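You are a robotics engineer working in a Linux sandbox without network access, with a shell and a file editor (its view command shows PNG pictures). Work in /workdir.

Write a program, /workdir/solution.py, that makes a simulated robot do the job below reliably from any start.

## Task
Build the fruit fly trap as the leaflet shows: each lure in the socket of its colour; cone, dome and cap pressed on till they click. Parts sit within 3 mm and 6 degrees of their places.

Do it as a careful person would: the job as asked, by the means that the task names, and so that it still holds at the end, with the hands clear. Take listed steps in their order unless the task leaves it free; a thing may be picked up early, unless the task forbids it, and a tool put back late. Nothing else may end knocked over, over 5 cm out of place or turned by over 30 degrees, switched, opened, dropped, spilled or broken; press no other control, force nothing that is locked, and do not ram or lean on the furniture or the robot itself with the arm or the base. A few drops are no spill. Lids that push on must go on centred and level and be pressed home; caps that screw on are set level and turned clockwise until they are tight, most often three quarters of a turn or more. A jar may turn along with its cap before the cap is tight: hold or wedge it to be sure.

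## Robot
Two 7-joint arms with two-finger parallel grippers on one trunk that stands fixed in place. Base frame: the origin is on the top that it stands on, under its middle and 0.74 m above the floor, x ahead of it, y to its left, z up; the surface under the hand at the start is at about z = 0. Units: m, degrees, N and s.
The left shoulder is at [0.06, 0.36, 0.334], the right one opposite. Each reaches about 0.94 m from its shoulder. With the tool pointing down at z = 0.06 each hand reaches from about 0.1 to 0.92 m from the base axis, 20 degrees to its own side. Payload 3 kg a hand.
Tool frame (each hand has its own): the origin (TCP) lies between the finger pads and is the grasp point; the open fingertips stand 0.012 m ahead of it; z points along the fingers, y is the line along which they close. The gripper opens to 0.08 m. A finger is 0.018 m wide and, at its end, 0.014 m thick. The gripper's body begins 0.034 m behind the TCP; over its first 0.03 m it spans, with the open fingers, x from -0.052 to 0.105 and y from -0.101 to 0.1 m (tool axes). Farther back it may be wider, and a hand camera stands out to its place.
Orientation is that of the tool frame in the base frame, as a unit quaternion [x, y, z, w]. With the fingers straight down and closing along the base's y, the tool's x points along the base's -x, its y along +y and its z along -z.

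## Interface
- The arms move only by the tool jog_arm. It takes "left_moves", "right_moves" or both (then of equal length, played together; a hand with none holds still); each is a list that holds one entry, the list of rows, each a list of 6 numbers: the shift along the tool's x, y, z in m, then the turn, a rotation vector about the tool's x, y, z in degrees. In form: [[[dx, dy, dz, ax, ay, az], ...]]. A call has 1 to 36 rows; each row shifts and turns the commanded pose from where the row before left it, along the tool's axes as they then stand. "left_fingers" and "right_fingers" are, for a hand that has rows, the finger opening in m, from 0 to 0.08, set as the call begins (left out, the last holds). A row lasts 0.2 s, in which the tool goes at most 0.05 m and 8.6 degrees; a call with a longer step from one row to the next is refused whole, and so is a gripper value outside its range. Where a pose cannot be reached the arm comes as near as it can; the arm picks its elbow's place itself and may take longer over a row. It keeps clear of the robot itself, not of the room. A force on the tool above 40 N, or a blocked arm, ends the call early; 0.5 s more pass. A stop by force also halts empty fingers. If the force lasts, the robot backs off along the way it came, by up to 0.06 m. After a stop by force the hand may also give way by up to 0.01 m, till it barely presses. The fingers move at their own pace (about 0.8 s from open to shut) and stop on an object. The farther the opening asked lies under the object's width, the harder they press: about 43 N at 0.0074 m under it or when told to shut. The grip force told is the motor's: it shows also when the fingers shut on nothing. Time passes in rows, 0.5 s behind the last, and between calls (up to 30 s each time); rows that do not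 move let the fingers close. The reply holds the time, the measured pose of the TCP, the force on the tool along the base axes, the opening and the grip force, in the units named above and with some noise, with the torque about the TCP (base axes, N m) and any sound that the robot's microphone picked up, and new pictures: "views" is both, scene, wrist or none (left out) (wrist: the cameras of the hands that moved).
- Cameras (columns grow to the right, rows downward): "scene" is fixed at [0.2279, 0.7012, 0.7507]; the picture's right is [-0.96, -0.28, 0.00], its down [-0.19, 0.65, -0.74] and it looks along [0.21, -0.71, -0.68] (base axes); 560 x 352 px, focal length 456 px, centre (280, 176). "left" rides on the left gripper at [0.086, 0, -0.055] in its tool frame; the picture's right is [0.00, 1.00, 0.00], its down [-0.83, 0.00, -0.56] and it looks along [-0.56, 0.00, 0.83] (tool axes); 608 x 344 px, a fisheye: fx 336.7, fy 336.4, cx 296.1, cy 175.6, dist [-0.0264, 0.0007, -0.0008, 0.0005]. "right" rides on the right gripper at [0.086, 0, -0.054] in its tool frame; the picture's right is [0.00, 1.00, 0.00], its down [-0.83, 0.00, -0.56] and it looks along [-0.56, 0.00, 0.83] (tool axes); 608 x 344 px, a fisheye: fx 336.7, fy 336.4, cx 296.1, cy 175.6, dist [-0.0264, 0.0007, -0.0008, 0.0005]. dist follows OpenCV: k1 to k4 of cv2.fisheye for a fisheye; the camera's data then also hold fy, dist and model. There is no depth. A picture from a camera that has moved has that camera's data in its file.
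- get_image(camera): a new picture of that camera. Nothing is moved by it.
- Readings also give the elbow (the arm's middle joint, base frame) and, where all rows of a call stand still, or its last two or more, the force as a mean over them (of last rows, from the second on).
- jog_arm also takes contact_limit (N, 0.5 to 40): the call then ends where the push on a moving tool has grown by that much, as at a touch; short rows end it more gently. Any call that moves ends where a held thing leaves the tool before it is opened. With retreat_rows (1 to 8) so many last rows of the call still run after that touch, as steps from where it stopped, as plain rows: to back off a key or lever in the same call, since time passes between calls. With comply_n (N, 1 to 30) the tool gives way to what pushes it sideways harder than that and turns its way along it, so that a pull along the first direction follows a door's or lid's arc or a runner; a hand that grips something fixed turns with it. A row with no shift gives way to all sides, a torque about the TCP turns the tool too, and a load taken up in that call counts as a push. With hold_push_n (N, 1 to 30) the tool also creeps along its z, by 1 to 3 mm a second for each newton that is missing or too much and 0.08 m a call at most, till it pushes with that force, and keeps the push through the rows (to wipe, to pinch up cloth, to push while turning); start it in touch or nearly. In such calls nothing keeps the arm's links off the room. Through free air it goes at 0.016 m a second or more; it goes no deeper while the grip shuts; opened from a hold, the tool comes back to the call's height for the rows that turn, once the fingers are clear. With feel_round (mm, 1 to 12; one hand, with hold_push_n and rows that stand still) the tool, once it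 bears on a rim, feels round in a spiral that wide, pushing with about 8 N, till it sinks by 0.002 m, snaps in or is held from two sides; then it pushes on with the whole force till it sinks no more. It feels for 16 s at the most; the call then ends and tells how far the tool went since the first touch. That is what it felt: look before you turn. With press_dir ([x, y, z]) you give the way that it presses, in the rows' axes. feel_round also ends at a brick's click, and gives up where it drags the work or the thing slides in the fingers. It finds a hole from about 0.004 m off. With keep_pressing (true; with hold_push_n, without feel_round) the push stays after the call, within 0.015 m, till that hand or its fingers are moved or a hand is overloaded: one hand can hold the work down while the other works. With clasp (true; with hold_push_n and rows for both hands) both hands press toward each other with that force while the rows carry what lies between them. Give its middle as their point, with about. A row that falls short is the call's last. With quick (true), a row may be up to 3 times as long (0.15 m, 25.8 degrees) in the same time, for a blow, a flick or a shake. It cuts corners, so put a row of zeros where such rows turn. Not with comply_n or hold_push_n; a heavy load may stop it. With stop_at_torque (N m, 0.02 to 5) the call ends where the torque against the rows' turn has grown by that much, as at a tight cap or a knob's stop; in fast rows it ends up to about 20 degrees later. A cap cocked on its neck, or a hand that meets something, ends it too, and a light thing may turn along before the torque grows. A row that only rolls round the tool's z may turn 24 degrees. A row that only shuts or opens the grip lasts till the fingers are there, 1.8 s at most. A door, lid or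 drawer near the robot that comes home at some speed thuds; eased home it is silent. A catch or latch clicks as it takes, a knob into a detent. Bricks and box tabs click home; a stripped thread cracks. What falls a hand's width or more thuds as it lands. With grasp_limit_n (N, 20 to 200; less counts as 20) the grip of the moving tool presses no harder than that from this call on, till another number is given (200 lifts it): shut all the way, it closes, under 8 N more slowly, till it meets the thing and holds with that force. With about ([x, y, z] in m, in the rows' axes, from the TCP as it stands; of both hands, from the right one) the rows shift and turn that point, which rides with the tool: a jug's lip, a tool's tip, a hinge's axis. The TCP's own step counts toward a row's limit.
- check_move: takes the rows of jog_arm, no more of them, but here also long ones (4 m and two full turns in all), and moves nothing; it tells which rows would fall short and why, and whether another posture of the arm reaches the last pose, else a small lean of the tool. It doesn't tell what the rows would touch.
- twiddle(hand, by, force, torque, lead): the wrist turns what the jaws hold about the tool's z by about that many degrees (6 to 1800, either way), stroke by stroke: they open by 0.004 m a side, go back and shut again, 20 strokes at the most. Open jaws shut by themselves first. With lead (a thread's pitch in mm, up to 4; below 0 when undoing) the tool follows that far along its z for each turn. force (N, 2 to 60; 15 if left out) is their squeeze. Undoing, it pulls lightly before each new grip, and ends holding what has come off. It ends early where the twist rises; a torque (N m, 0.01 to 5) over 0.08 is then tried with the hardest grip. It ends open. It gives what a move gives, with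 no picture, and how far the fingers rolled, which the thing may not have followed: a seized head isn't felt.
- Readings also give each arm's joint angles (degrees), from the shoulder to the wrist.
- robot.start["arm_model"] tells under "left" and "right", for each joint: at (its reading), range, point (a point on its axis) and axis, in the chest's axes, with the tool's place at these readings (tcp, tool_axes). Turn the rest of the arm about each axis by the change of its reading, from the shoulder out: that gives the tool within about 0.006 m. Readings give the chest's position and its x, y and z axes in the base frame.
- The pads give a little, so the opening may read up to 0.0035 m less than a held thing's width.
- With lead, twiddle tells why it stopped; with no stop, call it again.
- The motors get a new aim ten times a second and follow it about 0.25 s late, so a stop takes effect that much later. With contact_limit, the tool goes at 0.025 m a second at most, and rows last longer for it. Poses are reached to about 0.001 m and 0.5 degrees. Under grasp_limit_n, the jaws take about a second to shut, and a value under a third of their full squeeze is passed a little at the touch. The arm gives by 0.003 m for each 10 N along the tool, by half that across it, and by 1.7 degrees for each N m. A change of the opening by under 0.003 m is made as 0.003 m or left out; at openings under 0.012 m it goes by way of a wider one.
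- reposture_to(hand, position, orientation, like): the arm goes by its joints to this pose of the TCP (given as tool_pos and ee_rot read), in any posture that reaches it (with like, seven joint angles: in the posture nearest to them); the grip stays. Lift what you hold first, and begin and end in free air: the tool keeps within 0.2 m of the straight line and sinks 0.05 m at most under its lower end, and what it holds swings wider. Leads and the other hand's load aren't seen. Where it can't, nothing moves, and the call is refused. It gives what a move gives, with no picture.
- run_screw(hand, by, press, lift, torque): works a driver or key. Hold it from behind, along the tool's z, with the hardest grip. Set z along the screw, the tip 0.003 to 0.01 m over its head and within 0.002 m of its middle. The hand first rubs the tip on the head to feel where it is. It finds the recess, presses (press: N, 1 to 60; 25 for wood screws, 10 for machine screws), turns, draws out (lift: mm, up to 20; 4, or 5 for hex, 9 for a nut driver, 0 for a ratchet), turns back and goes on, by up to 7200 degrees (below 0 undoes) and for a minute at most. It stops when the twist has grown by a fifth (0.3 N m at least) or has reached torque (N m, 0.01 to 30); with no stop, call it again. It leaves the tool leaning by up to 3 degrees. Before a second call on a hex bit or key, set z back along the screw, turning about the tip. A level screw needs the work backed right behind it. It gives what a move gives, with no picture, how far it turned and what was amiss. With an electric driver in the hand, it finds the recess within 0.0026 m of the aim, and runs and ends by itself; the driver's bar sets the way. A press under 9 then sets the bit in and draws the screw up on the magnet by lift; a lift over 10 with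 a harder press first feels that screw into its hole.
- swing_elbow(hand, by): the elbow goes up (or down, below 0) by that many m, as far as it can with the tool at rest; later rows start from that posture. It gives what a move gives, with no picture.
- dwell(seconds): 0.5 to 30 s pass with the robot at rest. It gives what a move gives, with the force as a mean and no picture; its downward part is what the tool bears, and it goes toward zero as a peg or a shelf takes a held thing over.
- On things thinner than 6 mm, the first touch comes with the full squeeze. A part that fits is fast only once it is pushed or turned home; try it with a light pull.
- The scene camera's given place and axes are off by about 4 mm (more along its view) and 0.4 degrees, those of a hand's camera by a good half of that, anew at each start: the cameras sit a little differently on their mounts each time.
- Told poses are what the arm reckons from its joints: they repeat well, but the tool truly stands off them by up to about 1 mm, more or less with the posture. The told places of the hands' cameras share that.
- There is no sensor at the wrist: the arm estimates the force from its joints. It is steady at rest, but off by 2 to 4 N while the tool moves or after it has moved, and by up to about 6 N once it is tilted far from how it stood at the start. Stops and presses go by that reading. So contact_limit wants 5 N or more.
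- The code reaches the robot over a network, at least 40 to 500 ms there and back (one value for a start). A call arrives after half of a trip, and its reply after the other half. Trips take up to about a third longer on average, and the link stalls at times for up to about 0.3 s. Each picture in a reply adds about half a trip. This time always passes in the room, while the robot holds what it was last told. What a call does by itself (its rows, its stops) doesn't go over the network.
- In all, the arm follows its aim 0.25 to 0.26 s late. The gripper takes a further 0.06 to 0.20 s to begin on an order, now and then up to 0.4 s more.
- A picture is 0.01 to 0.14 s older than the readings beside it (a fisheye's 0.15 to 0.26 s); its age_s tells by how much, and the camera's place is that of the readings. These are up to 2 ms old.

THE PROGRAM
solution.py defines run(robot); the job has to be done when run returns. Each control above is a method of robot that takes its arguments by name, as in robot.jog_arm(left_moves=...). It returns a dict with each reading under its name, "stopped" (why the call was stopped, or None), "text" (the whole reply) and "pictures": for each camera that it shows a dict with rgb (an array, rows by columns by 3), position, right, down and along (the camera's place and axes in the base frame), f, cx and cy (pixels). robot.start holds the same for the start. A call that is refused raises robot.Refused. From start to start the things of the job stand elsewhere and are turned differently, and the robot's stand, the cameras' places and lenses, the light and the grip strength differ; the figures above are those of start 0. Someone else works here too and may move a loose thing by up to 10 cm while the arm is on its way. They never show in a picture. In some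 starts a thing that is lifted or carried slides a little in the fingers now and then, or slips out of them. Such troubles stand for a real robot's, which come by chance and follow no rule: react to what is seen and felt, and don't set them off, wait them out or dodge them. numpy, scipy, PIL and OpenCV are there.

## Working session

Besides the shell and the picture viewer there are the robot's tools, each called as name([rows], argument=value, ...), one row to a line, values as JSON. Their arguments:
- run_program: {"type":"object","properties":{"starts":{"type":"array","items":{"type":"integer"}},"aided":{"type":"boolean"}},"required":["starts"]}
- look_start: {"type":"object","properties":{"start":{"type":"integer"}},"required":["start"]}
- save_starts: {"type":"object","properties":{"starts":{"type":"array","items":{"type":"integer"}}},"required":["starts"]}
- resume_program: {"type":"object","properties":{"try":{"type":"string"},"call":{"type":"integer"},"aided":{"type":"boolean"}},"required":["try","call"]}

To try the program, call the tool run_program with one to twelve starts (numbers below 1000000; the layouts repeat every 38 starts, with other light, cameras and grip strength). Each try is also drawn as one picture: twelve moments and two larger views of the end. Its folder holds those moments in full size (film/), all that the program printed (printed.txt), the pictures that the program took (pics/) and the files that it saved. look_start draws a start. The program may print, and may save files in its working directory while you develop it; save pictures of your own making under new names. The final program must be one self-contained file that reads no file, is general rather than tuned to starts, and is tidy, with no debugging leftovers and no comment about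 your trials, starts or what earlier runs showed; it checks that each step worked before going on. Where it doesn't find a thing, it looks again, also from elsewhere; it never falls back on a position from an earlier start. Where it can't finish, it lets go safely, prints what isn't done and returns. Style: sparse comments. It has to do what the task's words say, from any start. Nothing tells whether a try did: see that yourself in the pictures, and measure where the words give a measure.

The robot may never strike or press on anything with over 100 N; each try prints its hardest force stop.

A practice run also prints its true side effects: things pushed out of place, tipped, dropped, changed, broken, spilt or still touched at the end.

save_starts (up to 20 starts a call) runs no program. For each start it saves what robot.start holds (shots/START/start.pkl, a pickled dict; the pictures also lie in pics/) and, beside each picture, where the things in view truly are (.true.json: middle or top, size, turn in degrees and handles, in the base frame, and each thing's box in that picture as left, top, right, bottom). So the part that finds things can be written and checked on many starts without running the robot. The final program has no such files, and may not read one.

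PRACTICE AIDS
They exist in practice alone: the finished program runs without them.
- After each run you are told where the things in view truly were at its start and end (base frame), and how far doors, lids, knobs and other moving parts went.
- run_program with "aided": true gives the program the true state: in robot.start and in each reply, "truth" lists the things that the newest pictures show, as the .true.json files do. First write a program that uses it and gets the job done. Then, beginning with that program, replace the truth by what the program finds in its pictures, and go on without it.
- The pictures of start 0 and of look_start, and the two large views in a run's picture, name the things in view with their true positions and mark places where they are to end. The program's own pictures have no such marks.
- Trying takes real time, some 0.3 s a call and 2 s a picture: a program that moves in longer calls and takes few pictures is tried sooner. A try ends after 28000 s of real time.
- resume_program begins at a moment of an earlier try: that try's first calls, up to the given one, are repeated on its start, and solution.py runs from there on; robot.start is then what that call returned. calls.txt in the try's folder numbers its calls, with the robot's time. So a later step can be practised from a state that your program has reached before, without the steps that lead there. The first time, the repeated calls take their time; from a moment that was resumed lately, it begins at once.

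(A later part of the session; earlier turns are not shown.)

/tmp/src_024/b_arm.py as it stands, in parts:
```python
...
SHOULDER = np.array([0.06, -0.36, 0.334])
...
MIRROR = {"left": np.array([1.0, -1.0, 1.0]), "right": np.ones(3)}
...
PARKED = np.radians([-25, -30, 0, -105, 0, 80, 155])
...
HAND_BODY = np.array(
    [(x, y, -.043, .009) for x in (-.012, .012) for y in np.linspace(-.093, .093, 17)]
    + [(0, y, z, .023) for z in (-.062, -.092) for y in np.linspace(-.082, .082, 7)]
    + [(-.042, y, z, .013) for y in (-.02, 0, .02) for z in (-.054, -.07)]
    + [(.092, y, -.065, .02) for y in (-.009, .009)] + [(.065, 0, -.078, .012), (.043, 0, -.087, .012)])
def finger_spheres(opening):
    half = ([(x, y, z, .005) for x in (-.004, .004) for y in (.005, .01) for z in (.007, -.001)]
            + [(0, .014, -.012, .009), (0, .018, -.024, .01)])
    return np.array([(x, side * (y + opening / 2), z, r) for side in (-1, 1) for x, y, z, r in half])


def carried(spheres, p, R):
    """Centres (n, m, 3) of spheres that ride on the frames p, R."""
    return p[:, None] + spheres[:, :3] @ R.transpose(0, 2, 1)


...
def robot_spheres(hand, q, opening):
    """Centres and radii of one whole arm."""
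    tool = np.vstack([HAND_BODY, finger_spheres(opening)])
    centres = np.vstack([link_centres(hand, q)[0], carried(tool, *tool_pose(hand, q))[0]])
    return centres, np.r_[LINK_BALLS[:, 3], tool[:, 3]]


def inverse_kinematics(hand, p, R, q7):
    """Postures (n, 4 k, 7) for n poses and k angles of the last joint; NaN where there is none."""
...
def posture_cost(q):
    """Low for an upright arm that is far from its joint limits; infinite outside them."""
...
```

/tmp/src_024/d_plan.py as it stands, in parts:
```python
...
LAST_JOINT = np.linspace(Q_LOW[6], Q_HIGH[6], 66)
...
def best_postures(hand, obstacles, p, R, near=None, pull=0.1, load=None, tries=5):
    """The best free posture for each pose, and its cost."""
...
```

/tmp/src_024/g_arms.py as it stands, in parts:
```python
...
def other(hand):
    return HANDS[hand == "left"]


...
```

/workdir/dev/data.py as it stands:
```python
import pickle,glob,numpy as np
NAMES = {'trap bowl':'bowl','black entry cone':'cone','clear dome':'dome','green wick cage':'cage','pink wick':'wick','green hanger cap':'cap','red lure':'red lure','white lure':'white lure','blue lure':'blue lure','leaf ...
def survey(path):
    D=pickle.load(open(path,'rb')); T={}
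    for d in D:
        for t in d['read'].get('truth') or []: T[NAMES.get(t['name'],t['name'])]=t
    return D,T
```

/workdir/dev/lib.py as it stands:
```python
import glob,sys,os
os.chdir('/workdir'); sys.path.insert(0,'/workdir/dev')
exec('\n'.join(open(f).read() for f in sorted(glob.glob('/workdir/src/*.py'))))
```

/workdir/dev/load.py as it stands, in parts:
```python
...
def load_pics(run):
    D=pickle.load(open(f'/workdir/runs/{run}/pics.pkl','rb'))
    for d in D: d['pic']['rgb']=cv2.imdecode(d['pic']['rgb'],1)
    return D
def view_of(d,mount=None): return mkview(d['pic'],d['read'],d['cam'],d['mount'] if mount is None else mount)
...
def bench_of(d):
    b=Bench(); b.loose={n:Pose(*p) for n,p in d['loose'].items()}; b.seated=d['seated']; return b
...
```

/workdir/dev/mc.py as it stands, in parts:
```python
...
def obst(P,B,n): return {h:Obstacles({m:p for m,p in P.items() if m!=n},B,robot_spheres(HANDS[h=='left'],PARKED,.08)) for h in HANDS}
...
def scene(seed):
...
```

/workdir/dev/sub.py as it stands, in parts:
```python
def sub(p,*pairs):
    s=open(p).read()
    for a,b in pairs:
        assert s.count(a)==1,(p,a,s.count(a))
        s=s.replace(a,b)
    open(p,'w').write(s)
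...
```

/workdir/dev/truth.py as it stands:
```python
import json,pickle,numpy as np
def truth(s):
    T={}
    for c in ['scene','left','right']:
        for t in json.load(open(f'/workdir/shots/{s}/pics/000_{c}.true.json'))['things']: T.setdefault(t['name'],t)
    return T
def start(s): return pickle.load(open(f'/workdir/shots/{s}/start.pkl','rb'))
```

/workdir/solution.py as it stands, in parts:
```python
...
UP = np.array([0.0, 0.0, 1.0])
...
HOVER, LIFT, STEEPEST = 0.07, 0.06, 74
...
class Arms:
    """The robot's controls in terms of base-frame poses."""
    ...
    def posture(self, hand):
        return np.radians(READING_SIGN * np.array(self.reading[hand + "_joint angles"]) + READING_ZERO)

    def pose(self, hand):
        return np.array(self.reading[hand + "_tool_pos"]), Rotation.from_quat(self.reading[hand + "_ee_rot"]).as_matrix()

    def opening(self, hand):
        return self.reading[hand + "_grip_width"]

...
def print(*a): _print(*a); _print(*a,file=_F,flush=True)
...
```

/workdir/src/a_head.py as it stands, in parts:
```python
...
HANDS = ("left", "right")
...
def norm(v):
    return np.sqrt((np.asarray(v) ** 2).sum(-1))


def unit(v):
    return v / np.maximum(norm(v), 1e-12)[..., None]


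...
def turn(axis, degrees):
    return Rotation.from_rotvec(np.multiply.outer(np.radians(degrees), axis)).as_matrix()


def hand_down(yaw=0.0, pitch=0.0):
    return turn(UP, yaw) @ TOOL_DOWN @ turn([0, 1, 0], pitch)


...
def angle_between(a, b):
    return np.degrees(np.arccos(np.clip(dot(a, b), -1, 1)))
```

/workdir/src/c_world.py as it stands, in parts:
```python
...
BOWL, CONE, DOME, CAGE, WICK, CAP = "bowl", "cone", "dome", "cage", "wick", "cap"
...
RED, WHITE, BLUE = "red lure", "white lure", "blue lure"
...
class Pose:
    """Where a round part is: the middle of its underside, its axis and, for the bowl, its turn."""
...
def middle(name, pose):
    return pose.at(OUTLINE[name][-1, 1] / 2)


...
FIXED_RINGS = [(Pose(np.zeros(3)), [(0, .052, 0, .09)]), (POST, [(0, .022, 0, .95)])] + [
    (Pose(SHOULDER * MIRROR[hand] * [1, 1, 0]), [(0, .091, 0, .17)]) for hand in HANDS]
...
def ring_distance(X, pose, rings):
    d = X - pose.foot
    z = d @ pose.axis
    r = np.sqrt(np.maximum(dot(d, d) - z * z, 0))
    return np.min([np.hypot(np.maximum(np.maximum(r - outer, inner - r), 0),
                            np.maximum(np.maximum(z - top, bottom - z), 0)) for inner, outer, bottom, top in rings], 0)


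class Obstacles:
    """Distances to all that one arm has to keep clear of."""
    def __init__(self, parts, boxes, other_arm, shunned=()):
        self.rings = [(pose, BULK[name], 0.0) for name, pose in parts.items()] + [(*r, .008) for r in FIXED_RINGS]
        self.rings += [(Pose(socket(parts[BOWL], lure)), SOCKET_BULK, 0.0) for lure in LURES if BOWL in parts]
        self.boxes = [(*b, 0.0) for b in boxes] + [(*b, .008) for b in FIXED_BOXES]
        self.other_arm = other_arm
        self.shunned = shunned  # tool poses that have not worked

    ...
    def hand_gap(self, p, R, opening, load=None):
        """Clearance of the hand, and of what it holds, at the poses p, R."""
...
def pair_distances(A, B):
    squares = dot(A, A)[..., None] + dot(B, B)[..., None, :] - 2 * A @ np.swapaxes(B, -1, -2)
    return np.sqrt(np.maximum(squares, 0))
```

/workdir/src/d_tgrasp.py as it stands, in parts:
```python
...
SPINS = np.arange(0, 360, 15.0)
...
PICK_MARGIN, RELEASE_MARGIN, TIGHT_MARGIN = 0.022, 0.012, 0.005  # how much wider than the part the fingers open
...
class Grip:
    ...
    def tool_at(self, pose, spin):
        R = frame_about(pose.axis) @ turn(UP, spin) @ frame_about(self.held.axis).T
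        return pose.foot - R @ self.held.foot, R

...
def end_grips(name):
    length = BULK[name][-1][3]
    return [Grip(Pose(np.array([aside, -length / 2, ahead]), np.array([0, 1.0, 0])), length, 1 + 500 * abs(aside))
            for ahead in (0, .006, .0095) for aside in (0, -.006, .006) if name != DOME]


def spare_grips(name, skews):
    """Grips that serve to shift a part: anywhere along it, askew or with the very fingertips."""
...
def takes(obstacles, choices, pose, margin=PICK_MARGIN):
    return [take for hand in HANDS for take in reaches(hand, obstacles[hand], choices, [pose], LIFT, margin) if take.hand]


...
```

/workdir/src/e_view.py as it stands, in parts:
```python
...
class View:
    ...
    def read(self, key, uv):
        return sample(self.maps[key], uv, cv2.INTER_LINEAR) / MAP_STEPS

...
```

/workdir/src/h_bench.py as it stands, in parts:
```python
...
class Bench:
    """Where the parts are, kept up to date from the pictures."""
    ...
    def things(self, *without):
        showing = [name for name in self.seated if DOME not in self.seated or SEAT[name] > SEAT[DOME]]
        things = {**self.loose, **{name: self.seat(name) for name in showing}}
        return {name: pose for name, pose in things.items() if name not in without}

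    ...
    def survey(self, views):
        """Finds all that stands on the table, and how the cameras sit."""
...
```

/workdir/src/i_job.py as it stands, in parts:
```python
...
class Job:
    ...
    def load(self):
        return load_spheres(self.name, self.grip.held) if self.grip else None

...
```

View /workdir/runs/026_start50/film.png

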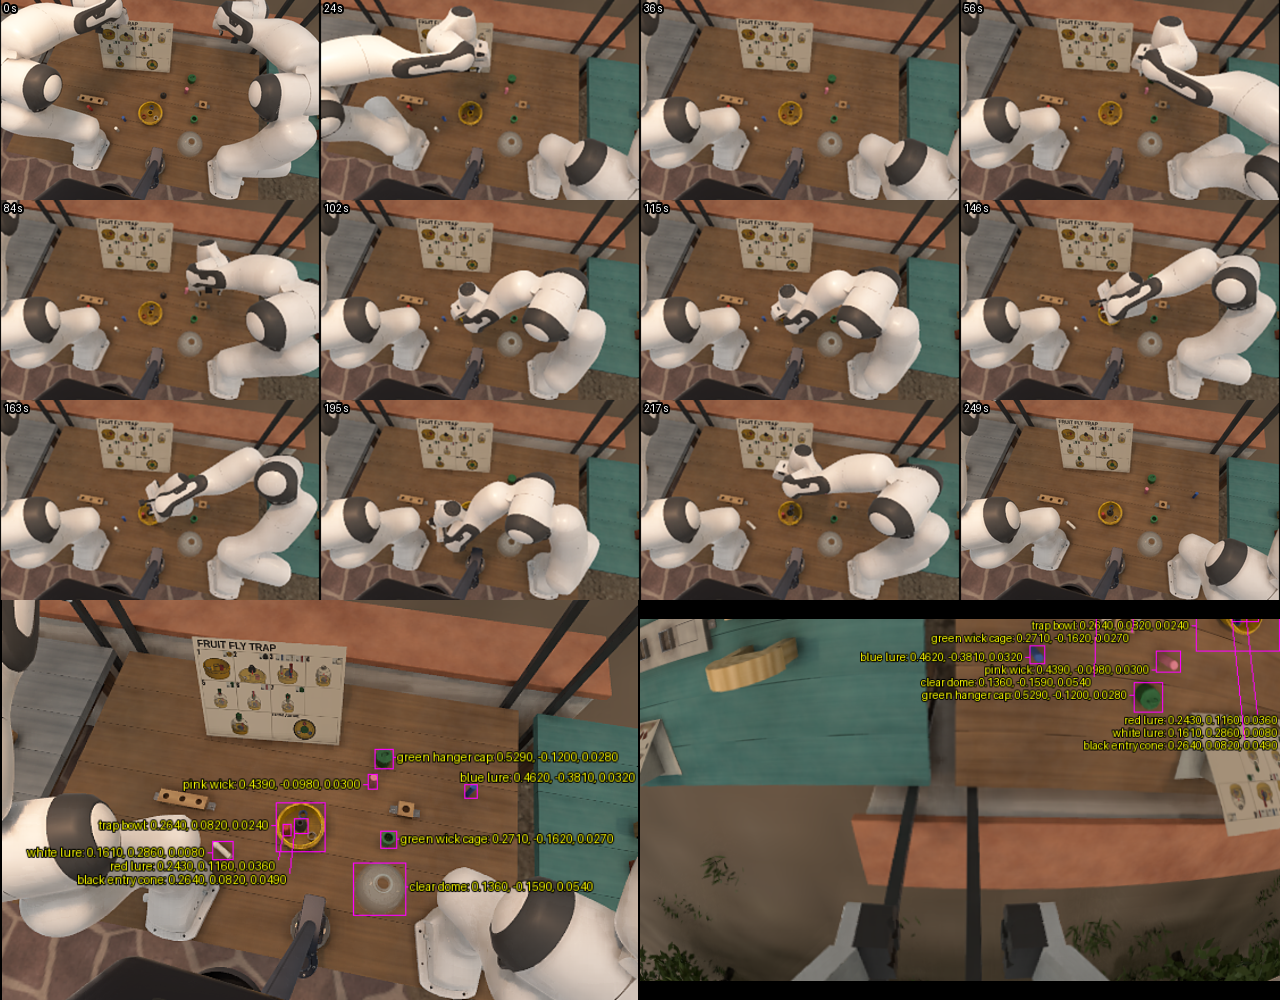

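```bash
cd /workdir && ls runs/026_start50 && sed -n 92,104p runs/026_start50/calls.txt | cut -c1-600; cat dev/load.py; cat dev/mc.py | head -80
```

```text
calls.txt
film
film.png
log.txt
pics
pics.pkl
printed.txt
solution.py
92 182.9 s reposture_to
93 184.8 s jog_arm
94 186.6 s reposture_to
95 187.7 s jog_arm
96 194.5 s reposture_to
97 196.2 s jog_arm
98 196.6 s check_move
99 196.8 s check_move
100 196.9 s check_move
101 197.8 s jog_arm
102 201.9 s reposture_to
103 204.3 s reposture_to
104 205.5 s jog_arm
exec(open('/workdir/dev/lib.py').read())
from data import *
def rd_q(r,h): return np.radians(READING_SIGN*np.array(r[h+'_joint angles'])+READING_ZERO)
def rd_pose(r,h): return np.array(r[h+'_tool_pos']), Rotation.from_quat(r[h+'_ee_rot']).as_matrix()
FEET=np.array([(0.06,s*.36,z,r) for s in (-1,1) for z,r in ((.03,.074),(.1,.062))]+[(0,0,.03,.05),(0,0,.07,.05)]+[(*POST.at(t),.02) for t in np.arange(0,.5,.025)])
def mkview(pic,r,h,mount):
    o='left' if h=='right' else 'right'; C,Rr=robot_spheres(o,rd_q(r,o),.08)
    own=LINK_OF<=4
    sph=(np.vstack([C,link_centres(h,rd_q(r,h))[0][own],FEET[:,:3]]),np.r_[Rr,LINK_BALLS[own,3],FEET[:,3]])
    return View(pic,mount,sph,finger_points(*rd_pose(r,h),r[h+'_grip_width']))
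def load_survey(f):
    D,T=survey(f); M={h:np.zeros(6) for h in HANDS}
    return [mkview(d['pic'],d['read'],d['cam'],M[d['cam']]) for d in D if d['cam']!='scene'],T,M
def load_shot(f,mount=None):
    d=pickle.load(open(f,'rb')); r=d['read']; h=min(HANDS,key=lambda h:norm(d['pic']['position']-np.array(r[h+'_tool_pos'])))
    return mkview(d['pic'],r,h,np.zeros(6) if mount is None else mount[h]),{NAMES.get(t['name']):t for t in r.get('truth') or []},h,r
View.rgb=property(lambda v: np.exp(v.maps["tone"]/MAP_STEPS)-40)
PAL=dict(wood=(40,70,110),yellow=(0,255,255),black=(255,0,160),pale=(255,255,255),green=(0,255,0),pink=(200,120,255),red=(0,0,255),blue=(255,80,0))
def classim(v):
    im=sum(v.maps[c][...,None]/MAP_STEPS*np.array(PAL[c]) for c in PAL); im[v.depth<8]*=.5; return im.astype(np.uint8)
def sheet(ims,cols,out='/tmp/m1.png',sc=1):
    ims=[cv2.resize(i,None,fx=sc,fy=sc,interpolation=cv2.INTER_AREA) for i in ims]
    while len(ims)%cols: ims.append(ims[0]*0)
    cv2.imwrite(out,np.vstack([np.hstack(ims[i:i+cols]) for i in range(0,len(ims),cols)]))
def tpose(t):
    return Pose(np.array(t['centre'])-UP*t['size'][2]/2,yaw=t['yaw'])
def overlay(v,name,pose,reach=4,zoom=3,half=None):
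    X,out,off,hit,cn=match(v,name,pose,reach); X,out,off,hit=(a[cn>.5] for a in (X,out,off,hit)); c=v.project(middle(name,pose)); uv=v.project(X)
    if half is None: half=int(np.abs(uv-c).max()+12) if len(uv) else 40
    z=300/(2*half); A=np.array([[z,0,150-z*c[0]],[0,z,150-z*c[1]]]); im=cv2.warpAffine(np.clip(v.rgb[:,:,::-1]*1.3,0,255).astype(np.uint8),A,(300,300),flags=cv2.INTER_CUBIC)
    px=norm(X-v.p)/v.focal[0]; uv2=v.project(X+(px*off)[:,None]*out)
    for a,b,h in zip(uv,uv2,hit):
        a=(a-c)*z+150; b=(b-c)*z+150
        if h: cv2.line(im,tuple(a.round().astype(int)),tuple(b.round().astype(int)),(0,0,255),1)
        cv2.circle(im,tuple(a.round().astype(int)),1,(255,255,0) if h else (255,0,255),-1)
    return im[::-1,::-1].copy()
def shader(parts):
    def shade(views,name):
        near=best_views(views,middle(name,parts[name]),8)
        for v in near: v.shade([c for n,p in parts.items() if n!=name and not(n==BOWL and norm(p.foot-parts[name].foot)<.07) for c in part_points(n,p)])
        return near
    return shade
PARTS=(BOWL,DOME,CAP,CAGE,CONE,WICK,RED,WHITE,BLUE)
def load_pics(run):
    D=pickle.load(open(f'/workdir/runs/{run}/pics.pkl','rb'))
    for d in D: d['pic']['rgb']=cv2.imdecode(d['pic']['rgb'],1)
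    return D
def view_of(d,mount=None): return mkview(d['pic'],d['read'],d['cam'],d['mount'] if mount is None else mount)
def truth_of(d): return {NAMES.get(t['name']):t for t in d['read'].get('truth') or []}
def bench_of(d):
    b=Bench(); b.loose={n:Pose(*p) for n,p in d['loose'].items()}; b.seated=d['seated']; return b
def held_of(d): return {d["name"]:Pose(*d["held"]).into_base(*rd_pose(d["read"],d["cam"]))} if d["held"] else {}
def draw(v,name,pose,reach=4,im=None,z=2):
    if im is None: im=cv2.resize(np.clip(v.rgb[:,:,::-1]*1.3,0,255).astype(np.uint8),None,fx=z,fy=z,interpolation=cv2.INTER_CUBIC)
    X,out,off,hit,cn=match(v,name,pose,reach); uv=v.project(X); px=norm(X-v.p)/v.focal[0]; uv2=v.project(X+(px*off)[:,None]*out)
    for a,b,h,c in zip((uv+.5)*z-.5,(uv2+.5)*z-.5,hit,cn):
        if h: cv2.line(im,tuple(a.round().astype(int)),tuple(b.round().astype(int)),(0,0,255),1)
        cv2.circle(im,tuple(a.round().astype(int)),1,(255,255,0) if h else (255,0,255) if c>.5 else (90,90,90),-1)
    return im
exec(open('/workdir/dev/load.py').read())
from tplan import layout
import time
def surface(name,pose):
    o=np.vstack([OUTLINE[name]]+[[(.003,.057)]]*(name==CAP)); t=np.linspace(0,len(o)-1,len(o)*4)
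    r=np.interp(t,np.arange(len(o)),o[:,0]); z=np.interp(t,np.arange(len(o)),o[:,1])
    ring=CIRCLE@frame_about(pose.axis).T
    return (pose.foot+z[:,None,None]*pose.axis+r[:,None,None]*ring).reshape(-1,3)
def obst(P,B,n): return {h:Obstacles({m:p for m,p in P.items() if m!=n},B,robot_spheres(HANDS[h=='left'],PARKED,.08)) for h in HANDS}
def true_gap(P,B,n,pose):
    X=surface(n,pose); g=[1]
    for m,p in P.items():
        if m==n: continue
        if m in (BOWL,TRAP): g.append((norm((X-p.foot)[:,:2])-np.interp(X[:,2],[0,.04],[.0618,.068])).min())
        else: g.append(ring_distance(X,p,BULK[m]).min()-1e-4)
    for c,h,R in B: g.append(norm(np.maximum(np.abs((X-c)@R)-(h-.003),0)).min()-1e-4)
    for h in HANDS: g.append((norm((X-SHOULDER*MIRROR[h])[:,:2])-.08).min())
    g.append((norm(X[:,:2])-.052).min())
    return min(g)
def scene(seed):
    rng=np.random.default_rng(seed)
    while True:
        s=int(rng.integers(38)); P,B=layout(s)
        if all(n in P for n in PARTS) and B: break
    B=list(B)
    for n in (1,3):
        while True:
            c=np.array([rng.uniform(.15,.5),rng.uniform(-.5,.5),.012])
            if all(norm(c-p.foot)>.07+OUTLINE[m][:,0].max()+.015*n for m,p in P.items()) and min(norm(c-b[0]) for b in B)>.15: break
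        B.append(box(c,[.023,.012+.014*n,.014]))
    k=int(rng.choice([0,1,2,3,4,5,6,7],p=[.14,.14,.14,.14,.02,.14,.14,.14])); name=ORDER[k]; bowl=P[BOWL]
    for n in ORDER[:k]: P[n]=seat_of(n,bowl)
    if k>4:
        for n in (BOWL,CONE,DOME)+LURES: del P[n]
        P[TRAP]=bowl
    home=P[name].foot
    while True:
        f=0 if rng.random()<.6 else rng.random(); spot=home+(bowl.foot-home)*f+rng.normal(0,.025,3)
        leans=LEANS[name][1:]; lean=rng.choice(leans,p={CONE:[.88,.12],CAGE:[.85,.15],DOME:[1,0],CAP:[.6,.35,.05]}.get(name,[1.]))
        hd=rng.uniform(0,360); pose=resting(name,spot,lean,hd)
        if true_gap(P,B,name,pose)>0: break
    if name in LURES+(WICK,CAP):
        d=turn(UP,hd+90)[:,0]*.002
        for _ in range(int(rng.exponential(25))):
            nxt=replace(pose,foot=pose.foot+d)
            if true_gap(P,B,name,nxt)<0: break
            pose=nxt
    P[name]=pose
    return s,name,P,B,bowl
def pitch(g): return 'E' if abs(g.held.axis[1])>.9 else round(np.degrees(np.arctan2(g.held.axis[0],-g.held.axis[2])))
def settle(name,pose): return resting(name,middle(name,pose)) if lean_of(pose)<50 else pose
def solve(seed):
    s,name,P,B,bowl=scene(seed); t=time.time(); g=true_gap(P,B,name,P[name])
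    txt='%d L%d %s lean %d at %s gap %.0f:'%(seed,s,name,lean_of(P[name]),middle(name,P[name])[:2].round(2),g*1000)
    seat=raised(seat_of(name,bowl),LET_GO[name]+.004); ok=False; moved_=[]; taken=[]
    for k in range(8):
        c,take,leave=plan_move(name,P[name],seat,OVER[name]-SEAT[name],obst(P,B,name))
        if np.isfinite(c):
            txt+=' %s%s:%.0f'%(take.hand[0],pitch(take.grip),c)
            if leave is None: ok=True; break
            P[name]=settle(name,leave.pose); txt+='>%d'%lean_of(leave.pose); continue
        near=sorted((n for n in P if n in ORDER[ORDER.index(name):] and norm(middle(n,P[n])-middle(name,P[name]))<.16),key=lambda n:norm(middle(n,P[n])-middle(name,P[name]))+moved_.count(n))
        for n in near:
            take=plan_shift(n,P[n],obst(P,B,n))
            if take.hand: break
        else: break
        moved_.append(n); taken.append(middle(n,P[n]))
        w=plan_leave(n,take.grip,take.hand,obst(P,B,n)[take.hand],taken)
        if not w.hand: txt+=' NOWHERE'; break
        P[n]=settle(n,w.pose); txt+=' [%s %s%s:%.0f>%d]'%(n if n!=name else 'shift',take.hand[0],pitch(take.grip),take.cost,lean_of(w.pose))
    return txt+(' OK' if ok else ' FAIL')+' %.0fs'%(time.time()-t)
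if __name__=='__main__':
    for seed in range(int(sys.argv[1]),int(sys.argv[2])): print(solve(seed),flush=True)
```

```bash
cd /workdir && cat src/*.py > solution.py && cat >> solution.py <<'E'


def run(robot):
    arms = Arms(robot)
    p, R = arms.pose("right")
    print(p, R.round(2), np.degrees(arms.posture("right")).round(), np.degrees(arms.posture("left")).round(), arms.opening("right"))
    def chk(*poses):
        poses = [(p, R), *poses]
        rows = [[*(a - start) @ axes, *Rotation.from_matrix(axes.T @ B).as_rotvec(degrees=True)] for (start, axes), (a, B) in zip(poses, poses[1:])]
        return robot.check_move(right_moves=[np.array(rows).tolist()])["text"]
    for d in (.03, .05, .06, .07):
        print(d, chk((p + d * R[:, 2], R)))
    at = p + .07 * R[:, 2]
    print('lift', chk((at, R), (at + LIFT * UP, R)))
    print('rows', chk(*[(p + d * R[:, 2], R) for d in np.arange(.005, .075, .005)]))
E
```

```text
(no output)
```

resume_program(try="026_start50", call=97)

```text
start 50: the program ran to its end; ended at 197 s after 6 calls; force stops 0; side effects: none; picture: runs/027_start50/film.png
truly, at the start (base frame, m): trap bowl middle [0.263, 0.081, 0.024], turned 33.0 degrees; red lure middle [0.229, 0.424, 0.032], turned 178.0 degrees; white lure middle [0.138, 0.24, 0.032], turned -77.0 degrees; blue lure middle [0.203, 0.217, 0.032], turned 128.0 degrees; green wick cage middle [0.271, -0.162, 0.027], turned 72.0 degrees; pink wick middle [0.439, -0.098, 0.03], turned -59.0 degrees; black entry cone middle [0.393, 0.03, 0.015], turned 91.0 degrees; clear dome middle [0.136, -0.159, 0.054], turned 63.0 degrees; green hanger cap middle [0.529, -0.12, 0.028], turned 113.0 degrees; leaflet middle [0.63, 0.24, 0.133], turned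 -84.0 degrees
truly, at the end (base frame, m): trap bowl middle [0.264, 0.082, 0.024], turned 32.0 degrees; red lure middle [0.243, 0.116, 0.036], turned 147.0 degrees; white lure middle [0.161, 0.286, 0.008], turned -29.0 degrees; blue lure middle [0.203, 0.217, 0.032], turned 128.0 degrees; pink wick middle [0.439, -0.098, 0.03], turned -59.0 degrees; black entry cone middle [0.264, 0.082, 0.049], turned 117.0 degrees; clear dome middle [0.136, -0.159, 0.054], turned 63.0 degrees; green hanger cap middle [0.529, -0.12, 0.028], turned 113.0 degrees
[0.1579 0.2318 0.0817] [[ 0.32 -0.95 -0.06]
 [-0.86 -0.32  0.4 ]
 [-0.4  -0.08 -0.91]] [  61.   31.   18. -130.   -0.  182.  146.] [ -24.  -30.   -0. -105.   -0.   80.  155.] 0.0317
0.03 every row is in reach
0.05 every row is in reach
0.06 every row is in reach
0.07 right hand would fall short: row 1 (row 1: the arm would meet the robot's body; short by 0.01 m and 0.0 degrees; no clear posture reaches the last pose from here; it does with the tool turned by [-5.0, 13.0, 6.0] degrees about the base axes)
lift right hand would fall short: row 1, 2 (row 1: the arm would meet the robot's body; short by 0.01 m and 0.0 degrees; no clear posture reaches the last pose from here; it does with the tool turned by [-5.0, 13.0, 6.0] degrees about the base axes)
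rows right hand would fall short: row 13, 14 (row 13: the arm would meet the robot's body; short by 0.004 m and 0.0 degrees; no clear posture reaches the last pose from here; it does with the tool turned by [-5.0, 13.0, 6.0] degrees about the base axes)
```

```bash
cd /workdir && cat dev/lib.py dev/tplan.py | head -40; cat > dev/t30.py <<'E'
exec(open('/workdir/dev/load.py').read())
D=load_pics('026_start50')
views=[view_of(d,np.zeros(6)) for d in D if d['tag']=='survey']
d=D[-1]; b=bench_of(d)
b2=Bench(); M={h:np.zeros(6) for h in HANDS}; b2.survey([view_of(x,M[x['cam']]) for x in D if x['tag']=='survey']); b.boxes=b2.boxes
pickle.dump(({n:(p.foot,p.axis,p.yaw) for n,p in b.things().items()},b.boxes),open('/tmp/s50.pkl','wb'))
for c,h,R in b.boxes: print(c.round(3),h)
E
cd dev && python t30.py
cat > t31.py <<'E'
exec(open('/workdir/dev/load.py').read())
P,B=pickle.load(open('/tmp/s50.pkl','rb')); P={n:Pose(*p) for n,p in P.items()}
name=WHITE; pose=P[name]
O={h:Obstacles({m:p for m,p in P.items() if m!=name},B,robot_spheres(other(h),PARKED,.08)) for h in HANDS}
for lab,ch in (('end',end_grips(name)),('0',spare_grips(name,[0])),('25',spare_grips(name,[-25,25])),('50',spare_grips(name,[-50,50]))):
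    for margin in (PICK_MARGIN, RELEASE_MARGIN, TIGHT_MARGIN):
        T=takes(O,ch,pose,margin)
        print(lab,margin,len(T),[(t.hand[0],round(t.cost,1),t.R[:,2].round(2).tolist()) for t in sorted(T,key=lambda t:t.cost)[:3]])
# end grip details
g=end_grips(name)[0]
for h in HANDS:
  for p,R in zip(*g.tool_at(pose,SPINS)):
    if angle_between(R[:,2],-UP)<75:
        gap=O[h].hand_gap(p[None],R[None],.08)[0]
        q,c=best_postures(h,O[h],p[None],R[None])
        Q=inverse_kinematics(h,p[None],R[None],LAST_JOINT); pc=posture_cost(Q).min()
        print(h,R[:,2].round(2),R[:,0].round(2),'gap %.3f'%gap,'cost',c.round(1),'ik',round(pc,1))
E
python t31.py
```

```text
import glob,sys,os
os.chdir('/workdir'); sys.path.insert(0,'/workdir/dev')
exec('\n'.join(open(f).read() for f in sorted(glob.glob('/workdir/src/*.py'))))
exec(open('/workdir/dev/load.py').read())
from truth import truth
import time
def leaflet_boxes(t):
    flat=turn(UP,t['yaw']+90); foot=np.array([*t['centre'][:2],0])+flat@[-.0965,0,0]; face=flat@turn([0,1,0],LEAFLET_LEAN); W=LEAFLET_HALF_WIDTH
    return [box(foot+face@[.012,0,.161],[.015,W+.004,.166],face),box(foot+flat@[.1,0,0],[.1,W+.006,.004],flat),box(foot+flat@[.15,0,.045],[.05,W+.004,.045],flat),box(foot+flat@[.175,0,.11],[.025,W+.004,.11],flat)]
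def layout(s):
    T={NAMES.get(n):t for n,t in truth(s).items()}
    return {n:tpose(T[n]) for n in PARTS if n in T}, leaflet_boxes(T['leaflet']) if 'leaflet' in T else []
def obst(P,B,n): return {h:Obstacles({m:p for m,p in P.items() if m!=n},B,robot_spheres(HANDS[h=='left'],PARKED,.08)) for h in HANDS}
if __name__=='__main__':
  for s in map(int,sys.argv[1:]):
    P,B=layout(s); out=[]; t=time.time()
    if BOWL not in P: print(s,'no bowl'); continue
    bowl=P[BOWL]
    for n in (CONE,RED,WHITE,BLUE,DOME,CAGE,WICK,CAP):
        seat=seat_of(n,bowl); rs=raised(seat,LET_GO[n]+.004)
        if n in P:
            txt=n[:4]
            for k in range(4):
                c,take,leave=plan_move(n,P[n],rs,OVER[n]-SEAT[n],obst(P,B,n))
                if take is None or not np.isfinite(c): txt+=' FAIL%s'%P[n].foot[:2]; break
                txt+=' %s%d:%.0f'%(take.hand[0],round(np.degrees(np.arctan2(take.grip.held.axis[0],-take.grip.held.axis[2]))),c)
                if leave is None: break
                P[n]=leave.pose; txt+='>'
            out.append(txt)
        P[n]=seat
    print(s,bowl.foot[:2],'%.0fs'%(time.time()-t),' | '.join(out),flush=True)
[0.632 0.241 0.125] [0.015 0.214 0.166]
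[0.629 0.24  0.   ] [0.1   0.216 0.004]
[0.679 0.246 0.045] [0.05  0.214 0.045]
[0.704 0.248 0.11 ] [0.025 0.214 0.11 ]
[0.284 0.437 0.012] [0.023 0.026 0.014]
[0.284 0.437 0.012] [0.013 0.045 0.002]
[0.284 0.488 0.012] [0.023 0.026 0.014]
[0.284 0.488 0.012] [0.013 0.045 0.002]
[ 0.374 -0.205  0.012] [0.023 0.026 0.014]
[ 0.374 -0.205  0.012] [0.013 0.045 0.002]
[0.284 0.389 0.012] [0.023 0.026 0.014]
[0.284 0.389 0.012] [0.013 0.045 0.002]
end 0.022 0 []
end 0.012 0 []
end 0.005 0 []
0 0.022 0 []
0 0.012 0 []
0 0.005 0 []
25 0.022 0 []
25 0.012 0 []
25 0.005 0 []
50 0.022 0 []
50 0.012 0 []
50 0.005 1 [('r', np.float64(4.5), [-0.06, 0.4, -0.91])]
left [ 0.76 -0.41 -0.5 ] [-0.43  0.25 -0.87] gap -0.063 cost [inf] ik 2.4
left [ 0.63 -0.33 -0.71] [-0.62  0.35 -0.71] gap -0.035 cost [inf] ik 4.9
left [ 0.45 -0.23 -0.87] [-0.76  0.42 -0.5 ] gap -0.031 cost [inf] ik inf
left [ 0.24 -0.11 -0.97] [-0.85  0.47 -0.26] gap -0.028 cost [inf] ik inf
left [ 0.01  0.02 -1.  ] [-0.88  0.48 -0.  ] gap -0.028 cost [inf] ik 6.2
left [-0.22  0.14 -0.97] [-0.85  0.46  0.26] gap -0.028 cost [6.3] ik 1.8
left [-0.43  0.25 -0.87] [-0.76  0.41  0.5 ] gap -0.028 cost [6.8] ik 4.4
left [-0.62  0.35 -0.71] [-0.63  0.33  0.71] gap -0.014 cost [1.4] ik 0.8
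left [-0.76  0.42 -0.5 ] [-0.45  0.23  0.87] gap -0.018 cost [2.1] ik 0.0
right [ 0.76 -0.41 -0.5 ] [-0.43  0.25 -0.87] gap -0.063 cost [inf] ik 6.3
right [ 0.63 -0.33 -0.71] [-0.62  0.35 -0.71] gap -0.035 cost [inf] ik 3.2
right [ 0.45 -0.23 -0.87] [-0.76  0.42 -0.5 ] gap -0.031 cost [inf] ik 1.5
right [ 0.24 -0.11 -0.97] [-0.85  0.47 -0.26] gap -0.028 cost [inf] ik 0.8
right [ 0.01  0.02 -1.  ] [-0.88  0.48 -0.  ] gap -0.028 cost [inf] ik 0.4
right [-0.22  0.14 -0.97] [-0.85  0.46  0.26] gap -0.028 cost [4.7] ik 0.2
right [-0.43  0.25 -0.87] [-0.76  0.41  0.5 ] gap -0.028 cost [0.3] ik 0.2
right [-0.62  0.35 -0.71] [-0.63  0.33  0.71] gap -0.014 cost [1.2] ik 0.2
right [-0.76  0.42 -0.5 ] [-0.45  0.23  0.87] gap -0.018 cost [inf] ik 0.3
```

```bash
cd /workdir/dev && cat > t32.py <<'E'
exec(open('/workdir/dev/load.py').read())
P,B=pickle.load(open('/tmp/s50.pkl','rb')); P={n:Pose(*p) for n,p in P.items()}
name=WHITE; pose=P[name]
print({n:p.foot.round(3).tolist() for n,p in P.items()})
h='right'
O=Obstacles({m:p for m,p in P.items() if m!=name},B,robot_spheres(other(h),PARKED,.08))
def detail(p,R,w):
    sp=np.vstack([HAND_BODY,finger_spheres(w)]); X=carried(sp,p[None],R[None])[0]; r=sp[:,3]
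    out=[]
    for k,(ps,rings,pad) in enumerate(O.rings):
        g=ring_distance(X,ps,rings)-pad-r; out.append((g.min(),'ring',ps.foot.round(2).tolist(),sp[g.argmin()].tolist()))
    for c,hh,Rb,pad in O.boxes:
        g=norm(np.maximum(np.abs((X-c)@Rb)-hh,0))-pad-r; out.append((g.min(),'box',c.round(2).tolist(),sp[g.argmin()].tolist()))
    c,s=O.other_arm; g=(pair_distances(X,c)-s).min(-1)-.015-r; out.append((g.min(),'arm',sp[g.argmin()].tolist()))
    return sorted(out,key=lambda o:o[0])[:3]
g=end_grips(name)[0]
for p,R in zip(*g.tool_at(pose,SPINS)):
    if angle_between(R[:,2],-UP)<75: print(R[:,2].round(2),p.round(3),detail(p,R,.08))
R=np.array([[.32,-.95,-.06],[-.86,-.32,.4],[-.4,-.08,-.91]]); R=Rotation.from_matrix(R).as_matrix()
print(detail(np.array([0.1579,0.2318,0.0817])+.061*R[:,2],R,.0317))
E
python t32.py
```

```text
{'bowl': [0.264, 0.083, 0.0], 'dome': [0.136, -0.159, 0.0], 'cap': [0.528, -0.119, 0.0], 'cage': [0.27, -0.162, 0.0], 'wick': [0.438, -0.098, 0.0], 'white lure': [0.145, 0.258, 0.008], 'blue lure': [0.461, -0.38, 0.0], 'cone': [0.264, 0.083, 0.034], 'red lure': [0.242, 0.116, 0.004]}
[ 0.76 -0.41 -0.5 ] [0.16  0.286 0.008] [(np.float64(-0.031), 'ring', [0.06, 0.36, 0.0], [0.0, -0.027333333333333334, -0.062, 0.023]), (np.float64(-0.02), 'box', [-0.0, 0.36, 0.01], [0.043, 0.0, -0.087, 0.012]), (np.float64(-0.019005978250588043), 'box', [-0.01, 0.36, 0.04], [0.0, -0.027333333333333334, -0.092, 0.023])]
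[ 0.63 -0.33 -0.71] [0.16  0.286 0.008] [(np.float64(-0.031), 'ring', [0.06, 0.36, 0.0], [0.0, 0.0, -0.062, 0.023]), (np.float64(-0.022185048224368824), 'box', [-0.01, 0.36, 0.04], [0.092, -0.009, -0.065, 0.02]), (np.float64(-0.02), 'box', [-0.0, 0.36, 0.01], [0.065, 0.0, -0.078, 0.012])]
[ 0.45 -0.23 -0.87] [0.16  0.286 0.008] [(np.float64(-0.031), 'ring', [0.06, 0.36, 0.0], [0.0, -0.027333333333333334, -0.092, 0.023]), (np.float64(-0.028), 'box', [-0.0, 0.36, 0.01], [0.092, -0.009, -0.065, 0.02]), (np.float64(-0.028), 'box', [-0.01, 0.36, 0.04], [0.092, -0.009, -0.065, 0.02])]
[ 0.24 -0.11 -0.97] [0.16  0.286 0.008] [(np.float64(-0.028), 'ring', [0.06, 0.36, 0.0], [0.092, -0.009, -0.065, 0.02]), (np.float64(-0.028), 'box', [-0.01, 0.36, 0.04], [0.092, -0.009, -0.065, 0.02]), (np.float64(-0.006758085813064366), 'box', [-0.0, 0.36, 0.01], [0.092, -0.009, -0.065, 0.02])]
[ 0.01  0.02 -1.  ] [0.16  0.286 0.008] [(np.float64(-0.028), 'ring', [0.06, 0.36, 0.0], [0.092, -0.009, -0.065, 0.02]), (np.float64(-0.018234616281558345), 'box', [-0.01, 0.36, 0.04], [0.092, -0.009, -0.065, 0.02]), (np.float64(0.003157450315215315), 'arm', [0.092, 0.009, -0.065, 0.02])]
[-0.22  0.14 -0.97] [0.16  0.286 0.008] [(np.float64(-0.028), 'ring', [0.06, 0.36, 0.0], [0.092, -0.009, -0.065, 0.02]), (np.float64(-0.006578458120632211), 'arm', [0.092, 0.009, -0.065, 0.02]), (np.float64(0.0008541948034797298), 'box', [-0.01, 0.36, 0.04], [0.092, -0.009, -0.065, 0.02])]
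[-0.43  0.25 -0.87] [0.16  0.286 0.008] [(np.float64(-0.028), 'ring', [0.06, 0.36, 0.0], [0.092, -0.009, -0.065, 0.02]), (np.float64(0.0004656428501150882), 'arm', [0.092, 0.009, -0.065, 0.02]), (np.float64(0.02500270556841961), 'box', [0.28, 0.39, 0.01], [-0.012, 0.093, -0.043, 0.009])]
[-0.62  0.35 -0.71] [0.16  0.286 0.008] [(np.float64(-0.014172429721866959), 'ring', [0.06, 0.36, 0.0], [0.092, 0.009, -0.065, 0.02]), (np.float64(0.017882480293029766), 'box', [0.28, 0.39, 0.01], [-0.012, 0.093, -0.043, 0.009]), (np.float64(0.020847845802593478), 'arm', [0.092, 0.009, -0.065, 0.02])]
[-0.76  0.42 -0.5 ] [0.16  0.286 0.008] [(np.float64(0.014193012939535801), 'box', [0.28, 0.39, 0.01], [0.0, 0.082, -0.062, 0.023]), (np.float64(0.014792401768601787), 'ring', [0.06, 0.36, 0.0], [0.004, 0.045, 0.007, 0.005]), (np.float64(0.015234683518995595), 'box', [0.28, 0.39, 0.01], [0.0, 0.082, -0.062, 0.023])]
[(np.float64(0.00370318103392577), 'ring', [0.06, 0.36, 0.0], [-0.042, 0.02, -0.054, 0.013]), (np.float64(0.010370529279946285), 'ring', [0.26, 0.08, 0.0], [0.092, -0.009, -0.065, 0.02]), (np.float64(0.02658353680510334), 'box', [-0.0, 0.36, 0.01], [-0.004, 0.025849999999999998, 0.007, 0.005])]
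```

```bash
cd /workdir && python - <<'E'
exec(open('dev/sub.py').read())
import inspect
print(open('dev/sub.py').read())
E
nproc; cat dev/mc2.py
```

```text
def sub(p,*pairs):
    s=open(p).read()
    for a,b in pairs:
        assert s.count(a)==1,(p,a,s.count(a))
        s=s.replace(a,b)
    open(p,'w').write(s)
def between(p,a,b,new):
    s=open(p).read(); i=s.index(a); j=s.index(b,i) if b else len(s)
    open(p,'w').write(s[:i]+new+s[j:])

2
import sys; A=sys.argv[1:]; __name__='x'
exec(open('/workdir/dev/mc.py').read())
def pitch(g): return 'E' if abs(g.held.axis[1])>.95 else '%d%s'%(round(np.degrees(np.arctan2(g.held.axis[0],-g.held.axis[2]))),'s%.0f'%np.degrees(np.arcsin(g.held.axis[1])) if abs(g.held.axis[1])>.1 else '')
for s in A: print(solve(int(s)),flush=True)
```

```bash
cd /workdir && python - <<'E'
exec(open('dev/sub.py').read())
sub('src/d_tgrasp.py',("""    return [Grip(Pose(np.array([aside, -length / 2, ahead]), np.array([0, 1.0, 0])), length, 1 + 500 * abs(aside))
            for ahead in (0, .006, .0095) for aside in (0, -.006, .006) if name != DOME]""",
"""    return [Grip(Pose(np.array([aside, -end * length / 2, ahead]), np.array([0, end, 0])), length, 1 + 500 * abs(aside))
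            for end, ahead, aside in product((1.0, -1.0), (0, .006, .0095), (0, -.006, .006)) if name != DOME]"""))
sub('src/c_world.py',("[(*r, .008) for r in FIXED_RINGS]","[(*r, .011) for r in FIXED_RINGS]"))
E
cd dev && python t31.py | head -12; (timeout 560 python mc.py 1000 1150 > /tmp/mcA.txt &  timeout 560 python mc.py 1150 1300 > /tmp/mcB.txt; wait); cat /tmp/mcA.txt /tmp/mcB.txt | wc -l; grep -h FAIL /tmp/mcA.txt /tmp/mcB.txt
```

```text
end 0.022 1 [('r', np.float64(5.5), [-0.43, 0.25, -0.87])]
end 0.012 1 [('r', np.float64(5.5), [-0.43, 0.25, -0.87])]
end 0.005 2 [('r', np.float64(3.6), [-0.43, 0.25, -0.87]), ('r', np.float64(5.8), [-0.43, 0.25, -0.87])]
0 0.022 0 []
0 0.012 0 []
0 0.005 0 []
25 0.022 0 []
25 0.012 0 []
25 0.005 0 []
50 0.022 0 []
50 0.012 0 []
50 0.005 0 []
69
1151 L26 wick lean 89 at [ 0.04 -0.06] gap 3: FAIL 3s
1178 L18 blue lure lean 89 at [0.13 0.43] gap 1: FAIL 3s
1206 L6 blue lure lean 89 at [0.13 0.47] gap 39: FAIL 3sTraceback (most recent call last):
  File "/workdir/dev/mc.py", line 73, in <module>
    for seed in range(int(sys.argv[1]),int(sys.argv[2])): print(solve(seed),flush=True)
                                                                ~~~~~^^^^^^
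  File "/workdir/dev/mc.py", line 53, in solve
    s,name,P,B,bowl=scene(seed); t=time.time(); g=true_gap(P,B,name,P[name])
                    ~~~~~^^^^^^
  File "/workdir/dev/mc.py", line 39, in scene
    leans=LEANS[name][1:]; lean=rng.choice(leans,p={CONE:[.88,.12],CAGE:[.85,.15],DOME:[1,0],CAP:[.6,.35,.05]}.get(name,[1.]))
                                ~~~~~~~~~~^^^^^^^^^^^^^^^^^^^^^^^^^^^^^^^^^^^^^^^^^^^^^^^^^^^^^^^^^^^^^^^^^^^^^^^^^^^^^^^^^^^^
  File "numpy/random/_generator.pyx", line 887, in numpy.random._generator.Generator.choice
ValueError: a and p must have same size
Traceback (most recent call last):
  File "/workdir/dev/mc.py", line 73, in <module>
    for seed in range(int(sys.argv[1]),int(sys.argv[2])): print(solve(seed),flush=True)
                                                                ~~~~~^^^^^^
  File "/workdir/dev/mc.py", line 53, in solve
    s,name,P,B,bowl=scene(seed); t=time.time(); g=true_gap(P,B,name,P[name])
                    ~~~~~^^^^^^
  File "/workdir/dev/mc.py", line 39, in scene
    leans=LEANS[name][1:]; lean=rng.choice(leans,p={CONE:[.88,.12],CAGE:[.85,.15],DOME:[1,0],CAP:[.6,.35,.05]}.get(name,[1.]))
                                ~~~~~~~~~~^^^^^^^^^^^^^^^^^^^^^^^^^^^^^^^^^^^^^^^^^^^^^^^^^^^^^^^^^^^^^^^^^^^^^^^^^^^^^^^^^^^^
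  File "numpy/random/_generator.pyx", line 887, in numpy.random._generator.Generator.choice
ValueError: a and p must have same size
```

```bash
cd /workdir/dev && sed -i 's/DOME:\[1,0\]/DOME:[1,0,0]/' mc.py && (timeout 570 python mc.py 1000 1200 > /tmp/mcA.txt &  timeout 570 python mc.py 1200 1400 > /tmp/mcB.txt; wait); cat /tmp/mcA.txt /tmp/mcB.txt | wc -l; grep -h FAIL /tmp/mcA.txt /tmp/mcB.txt
```

```text
188
1028 L31 blue lure lean 89 at [0.08 0.01] gap 5: [wick l-18:0>0] [cap r0:0>0] FAIL 14s
1030 L9 red lure lean 89 at [0.15 0.44] gap 24: FAIL 3s
1052 L24 blue lure lean 89 at [0.13 0.3 ] gap 1: FAIL 3s
1068 L30 blue lure lean 89 at [0.09 0.27] gap 1: FAIL 3s
1206 L6 blue lure lean 89 at [0.13 0.47] gap 39: FAIL 3s
1235 L6 red lure lean 89 at [0.14 0.3 ] gap 4: [blue lure l72:3>0] FAIL 9s
1266 L27 cap lean 131 at [0.44 0.35] gap 43: [shift l-144:1>131] [shift l-144:0>131] [shift l-126:0>131] [shift l-126:0>131] [shift l-126:0>131] [shift l-126:0>131] [shift l-126:0>131] [shift l-126:0>131] FAIL 37s
```

```bash
cd /workdir/dev && cat > t33.py <<'E'
import sys; A=sys.argv[1:]; __name__='x'
exec(open('/workdir/dev/mc.py').read())
for seed in map(int,A):
    s,name,P,B,bowl=scene(seed); pose=P[name]; O=obst(P,B,name)
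    c=middle(name,pose); rad=unit((c-SHOULDER*MIRROR['left'])*[1,1,0])
    print(seed,name,c.round(3),pose.axis.round(2),'radial angle %.0f'%angle_between(rad,pose.axis),'dist %.3f'%norm((c-SHOULDER*MIRROR['left'])[:2]),[(n,(p.foot).round(2).tolist()) for n,p in P.items() if norm(p.foot-c)<.2 and n!=name],[b[0].round(2).tolist() for b in B if norm(b[0]-c)<.2])
    # any closed-finger pose with the TCP just over the rod
    for h in HANDS:
        res=[]
        for yaw in range(0,360,15):
            for pitch_ in range(-72,73,12):
              for roll in (-30,-15,0,15,30):
                R=hand_down(yaw,pitch_)@turn([1,0,0],roll); p=c+[0,0,.012]-.005*R[:,2]
                res.append((p,R,yaw,pitch_,roll))
        p=np.array([r[0] for r in res]); R=np.array([r[1] for r in res])
        for w in (0,.028):
            g=O[h].hand_gap(p,R,w); ok=np.flatnonzero(g>.002)
            q,cost=best_postures(h,O[h],p[ok],R[ok]) if len(ok) else (None,np.array([]))
            good=ok[np.isfinite(cost)]
            print('  ',h,w,'hand ok',len(ok),'arm ok',len(good),[(res[i][2:],round(float(cc),1)) for cc,i in sorted(zip(cost[np.isfinite(cost)],good))[:5]])
E
python t33.py 1206 1030 1052 1068 1235 1028
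```

```text
1206 blue lure [0.128 0.47  0.008] [ 0.93 -0.36  0.02] radial angle 79 dist 0.130 [] []
   left 0 hand ok 5 arm ok 5 [((90, 48, -15), 0.4), ((30, 48, 15), 0.4), ((105, 48, -15), 0.5), ((15, 48, 15), 0.5), ((0, 48, 15), 0.7)]
   left 0.028 hand ok 5 arm ok 5 [((90, 48, -15), 0.4), ((30, 48, 15), 0.4), ((105, 48, -15), 0.5), ((15, 48, 15), 0.5), ((0, 48, 15), 0.7)]
   right 0 hand ok 5 arm ok 0 []
   right 0.028 hand ok 5 arm ok 0 []
1030 red lure [0.153 0.439 0.008] [-0.89  0.45  0.02] radial angle 113 dist 0.121 [] [[0.16, 0.31, 0.01]]
   left 0 hand ok 1 arm ok 1 [((345, 48, 15), 1.1)]
   left 0.028 hand ok 0 arm ok 0 []
   right 0 hand ok 1 arm ok 0 []
   right 0.028 hand ok 0 arm ok 0 []
1052 blue lure [0.131 0.302 0.008] [0.46 0.89 0.02] radial angle 101 dist 0.091 [] [[0.17, 0.47, 0.01]]
   left 0 hand ok 0 arm ok 0 []
   left 0.028 hand ok 0 arm ok 0 []
   right 0 hand ok 0 arm ok 0 []
   right 0.028 hand ok 0 arm ok 0 []
1068 blue lure [0.093 0.275 0.008] [0.99 0.15 0.02] radial angle 77 dist 0.091 [] [[0.17, 0.41, 0.01]]
   left 0 hand ok 0 arm ok 0 []
   left 0.028 hand ok 0 arm ok 0 []
   right 0 hand ok 0 arm ok 0 []
   right 0.028 hand ok 0 arm ok 0 []
1235 red lure [0.144 0.304 0.008] [0.87 0.49 0.02] radial angle 63 dist 0.101 [('bowl', [0.18, 0.14, 0.0]), ('cone', [0.18, 0.14, 0.03]), ('blue lure', [0.17, 0.42, 0.0])] []
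   left 0 hand ok 0 arm ok 0 []
   left 0.028 hand ok 0 arm ok 0 []
   right 0 hand ok 0 arm ok 0 []
   right 0.028 hand ok 0 arm ok 0 []
1028 blue lure [0.083 0.009 0.008] [-0.81  0.58  0.02] radial angle 129 dist 0.351 [('cap', [0.22, 0.0, -0.0]), ('wick', [0.12, -0.08, 0.0])] []
   left 0 hand ok 0 arm ok 0 []
   left 0.028 hand ok 0 arm ok 0 []
   right 0 hand ok 0 arm ok 0 []
   right 0.028 hand ok 0 arm ok 0 []
```

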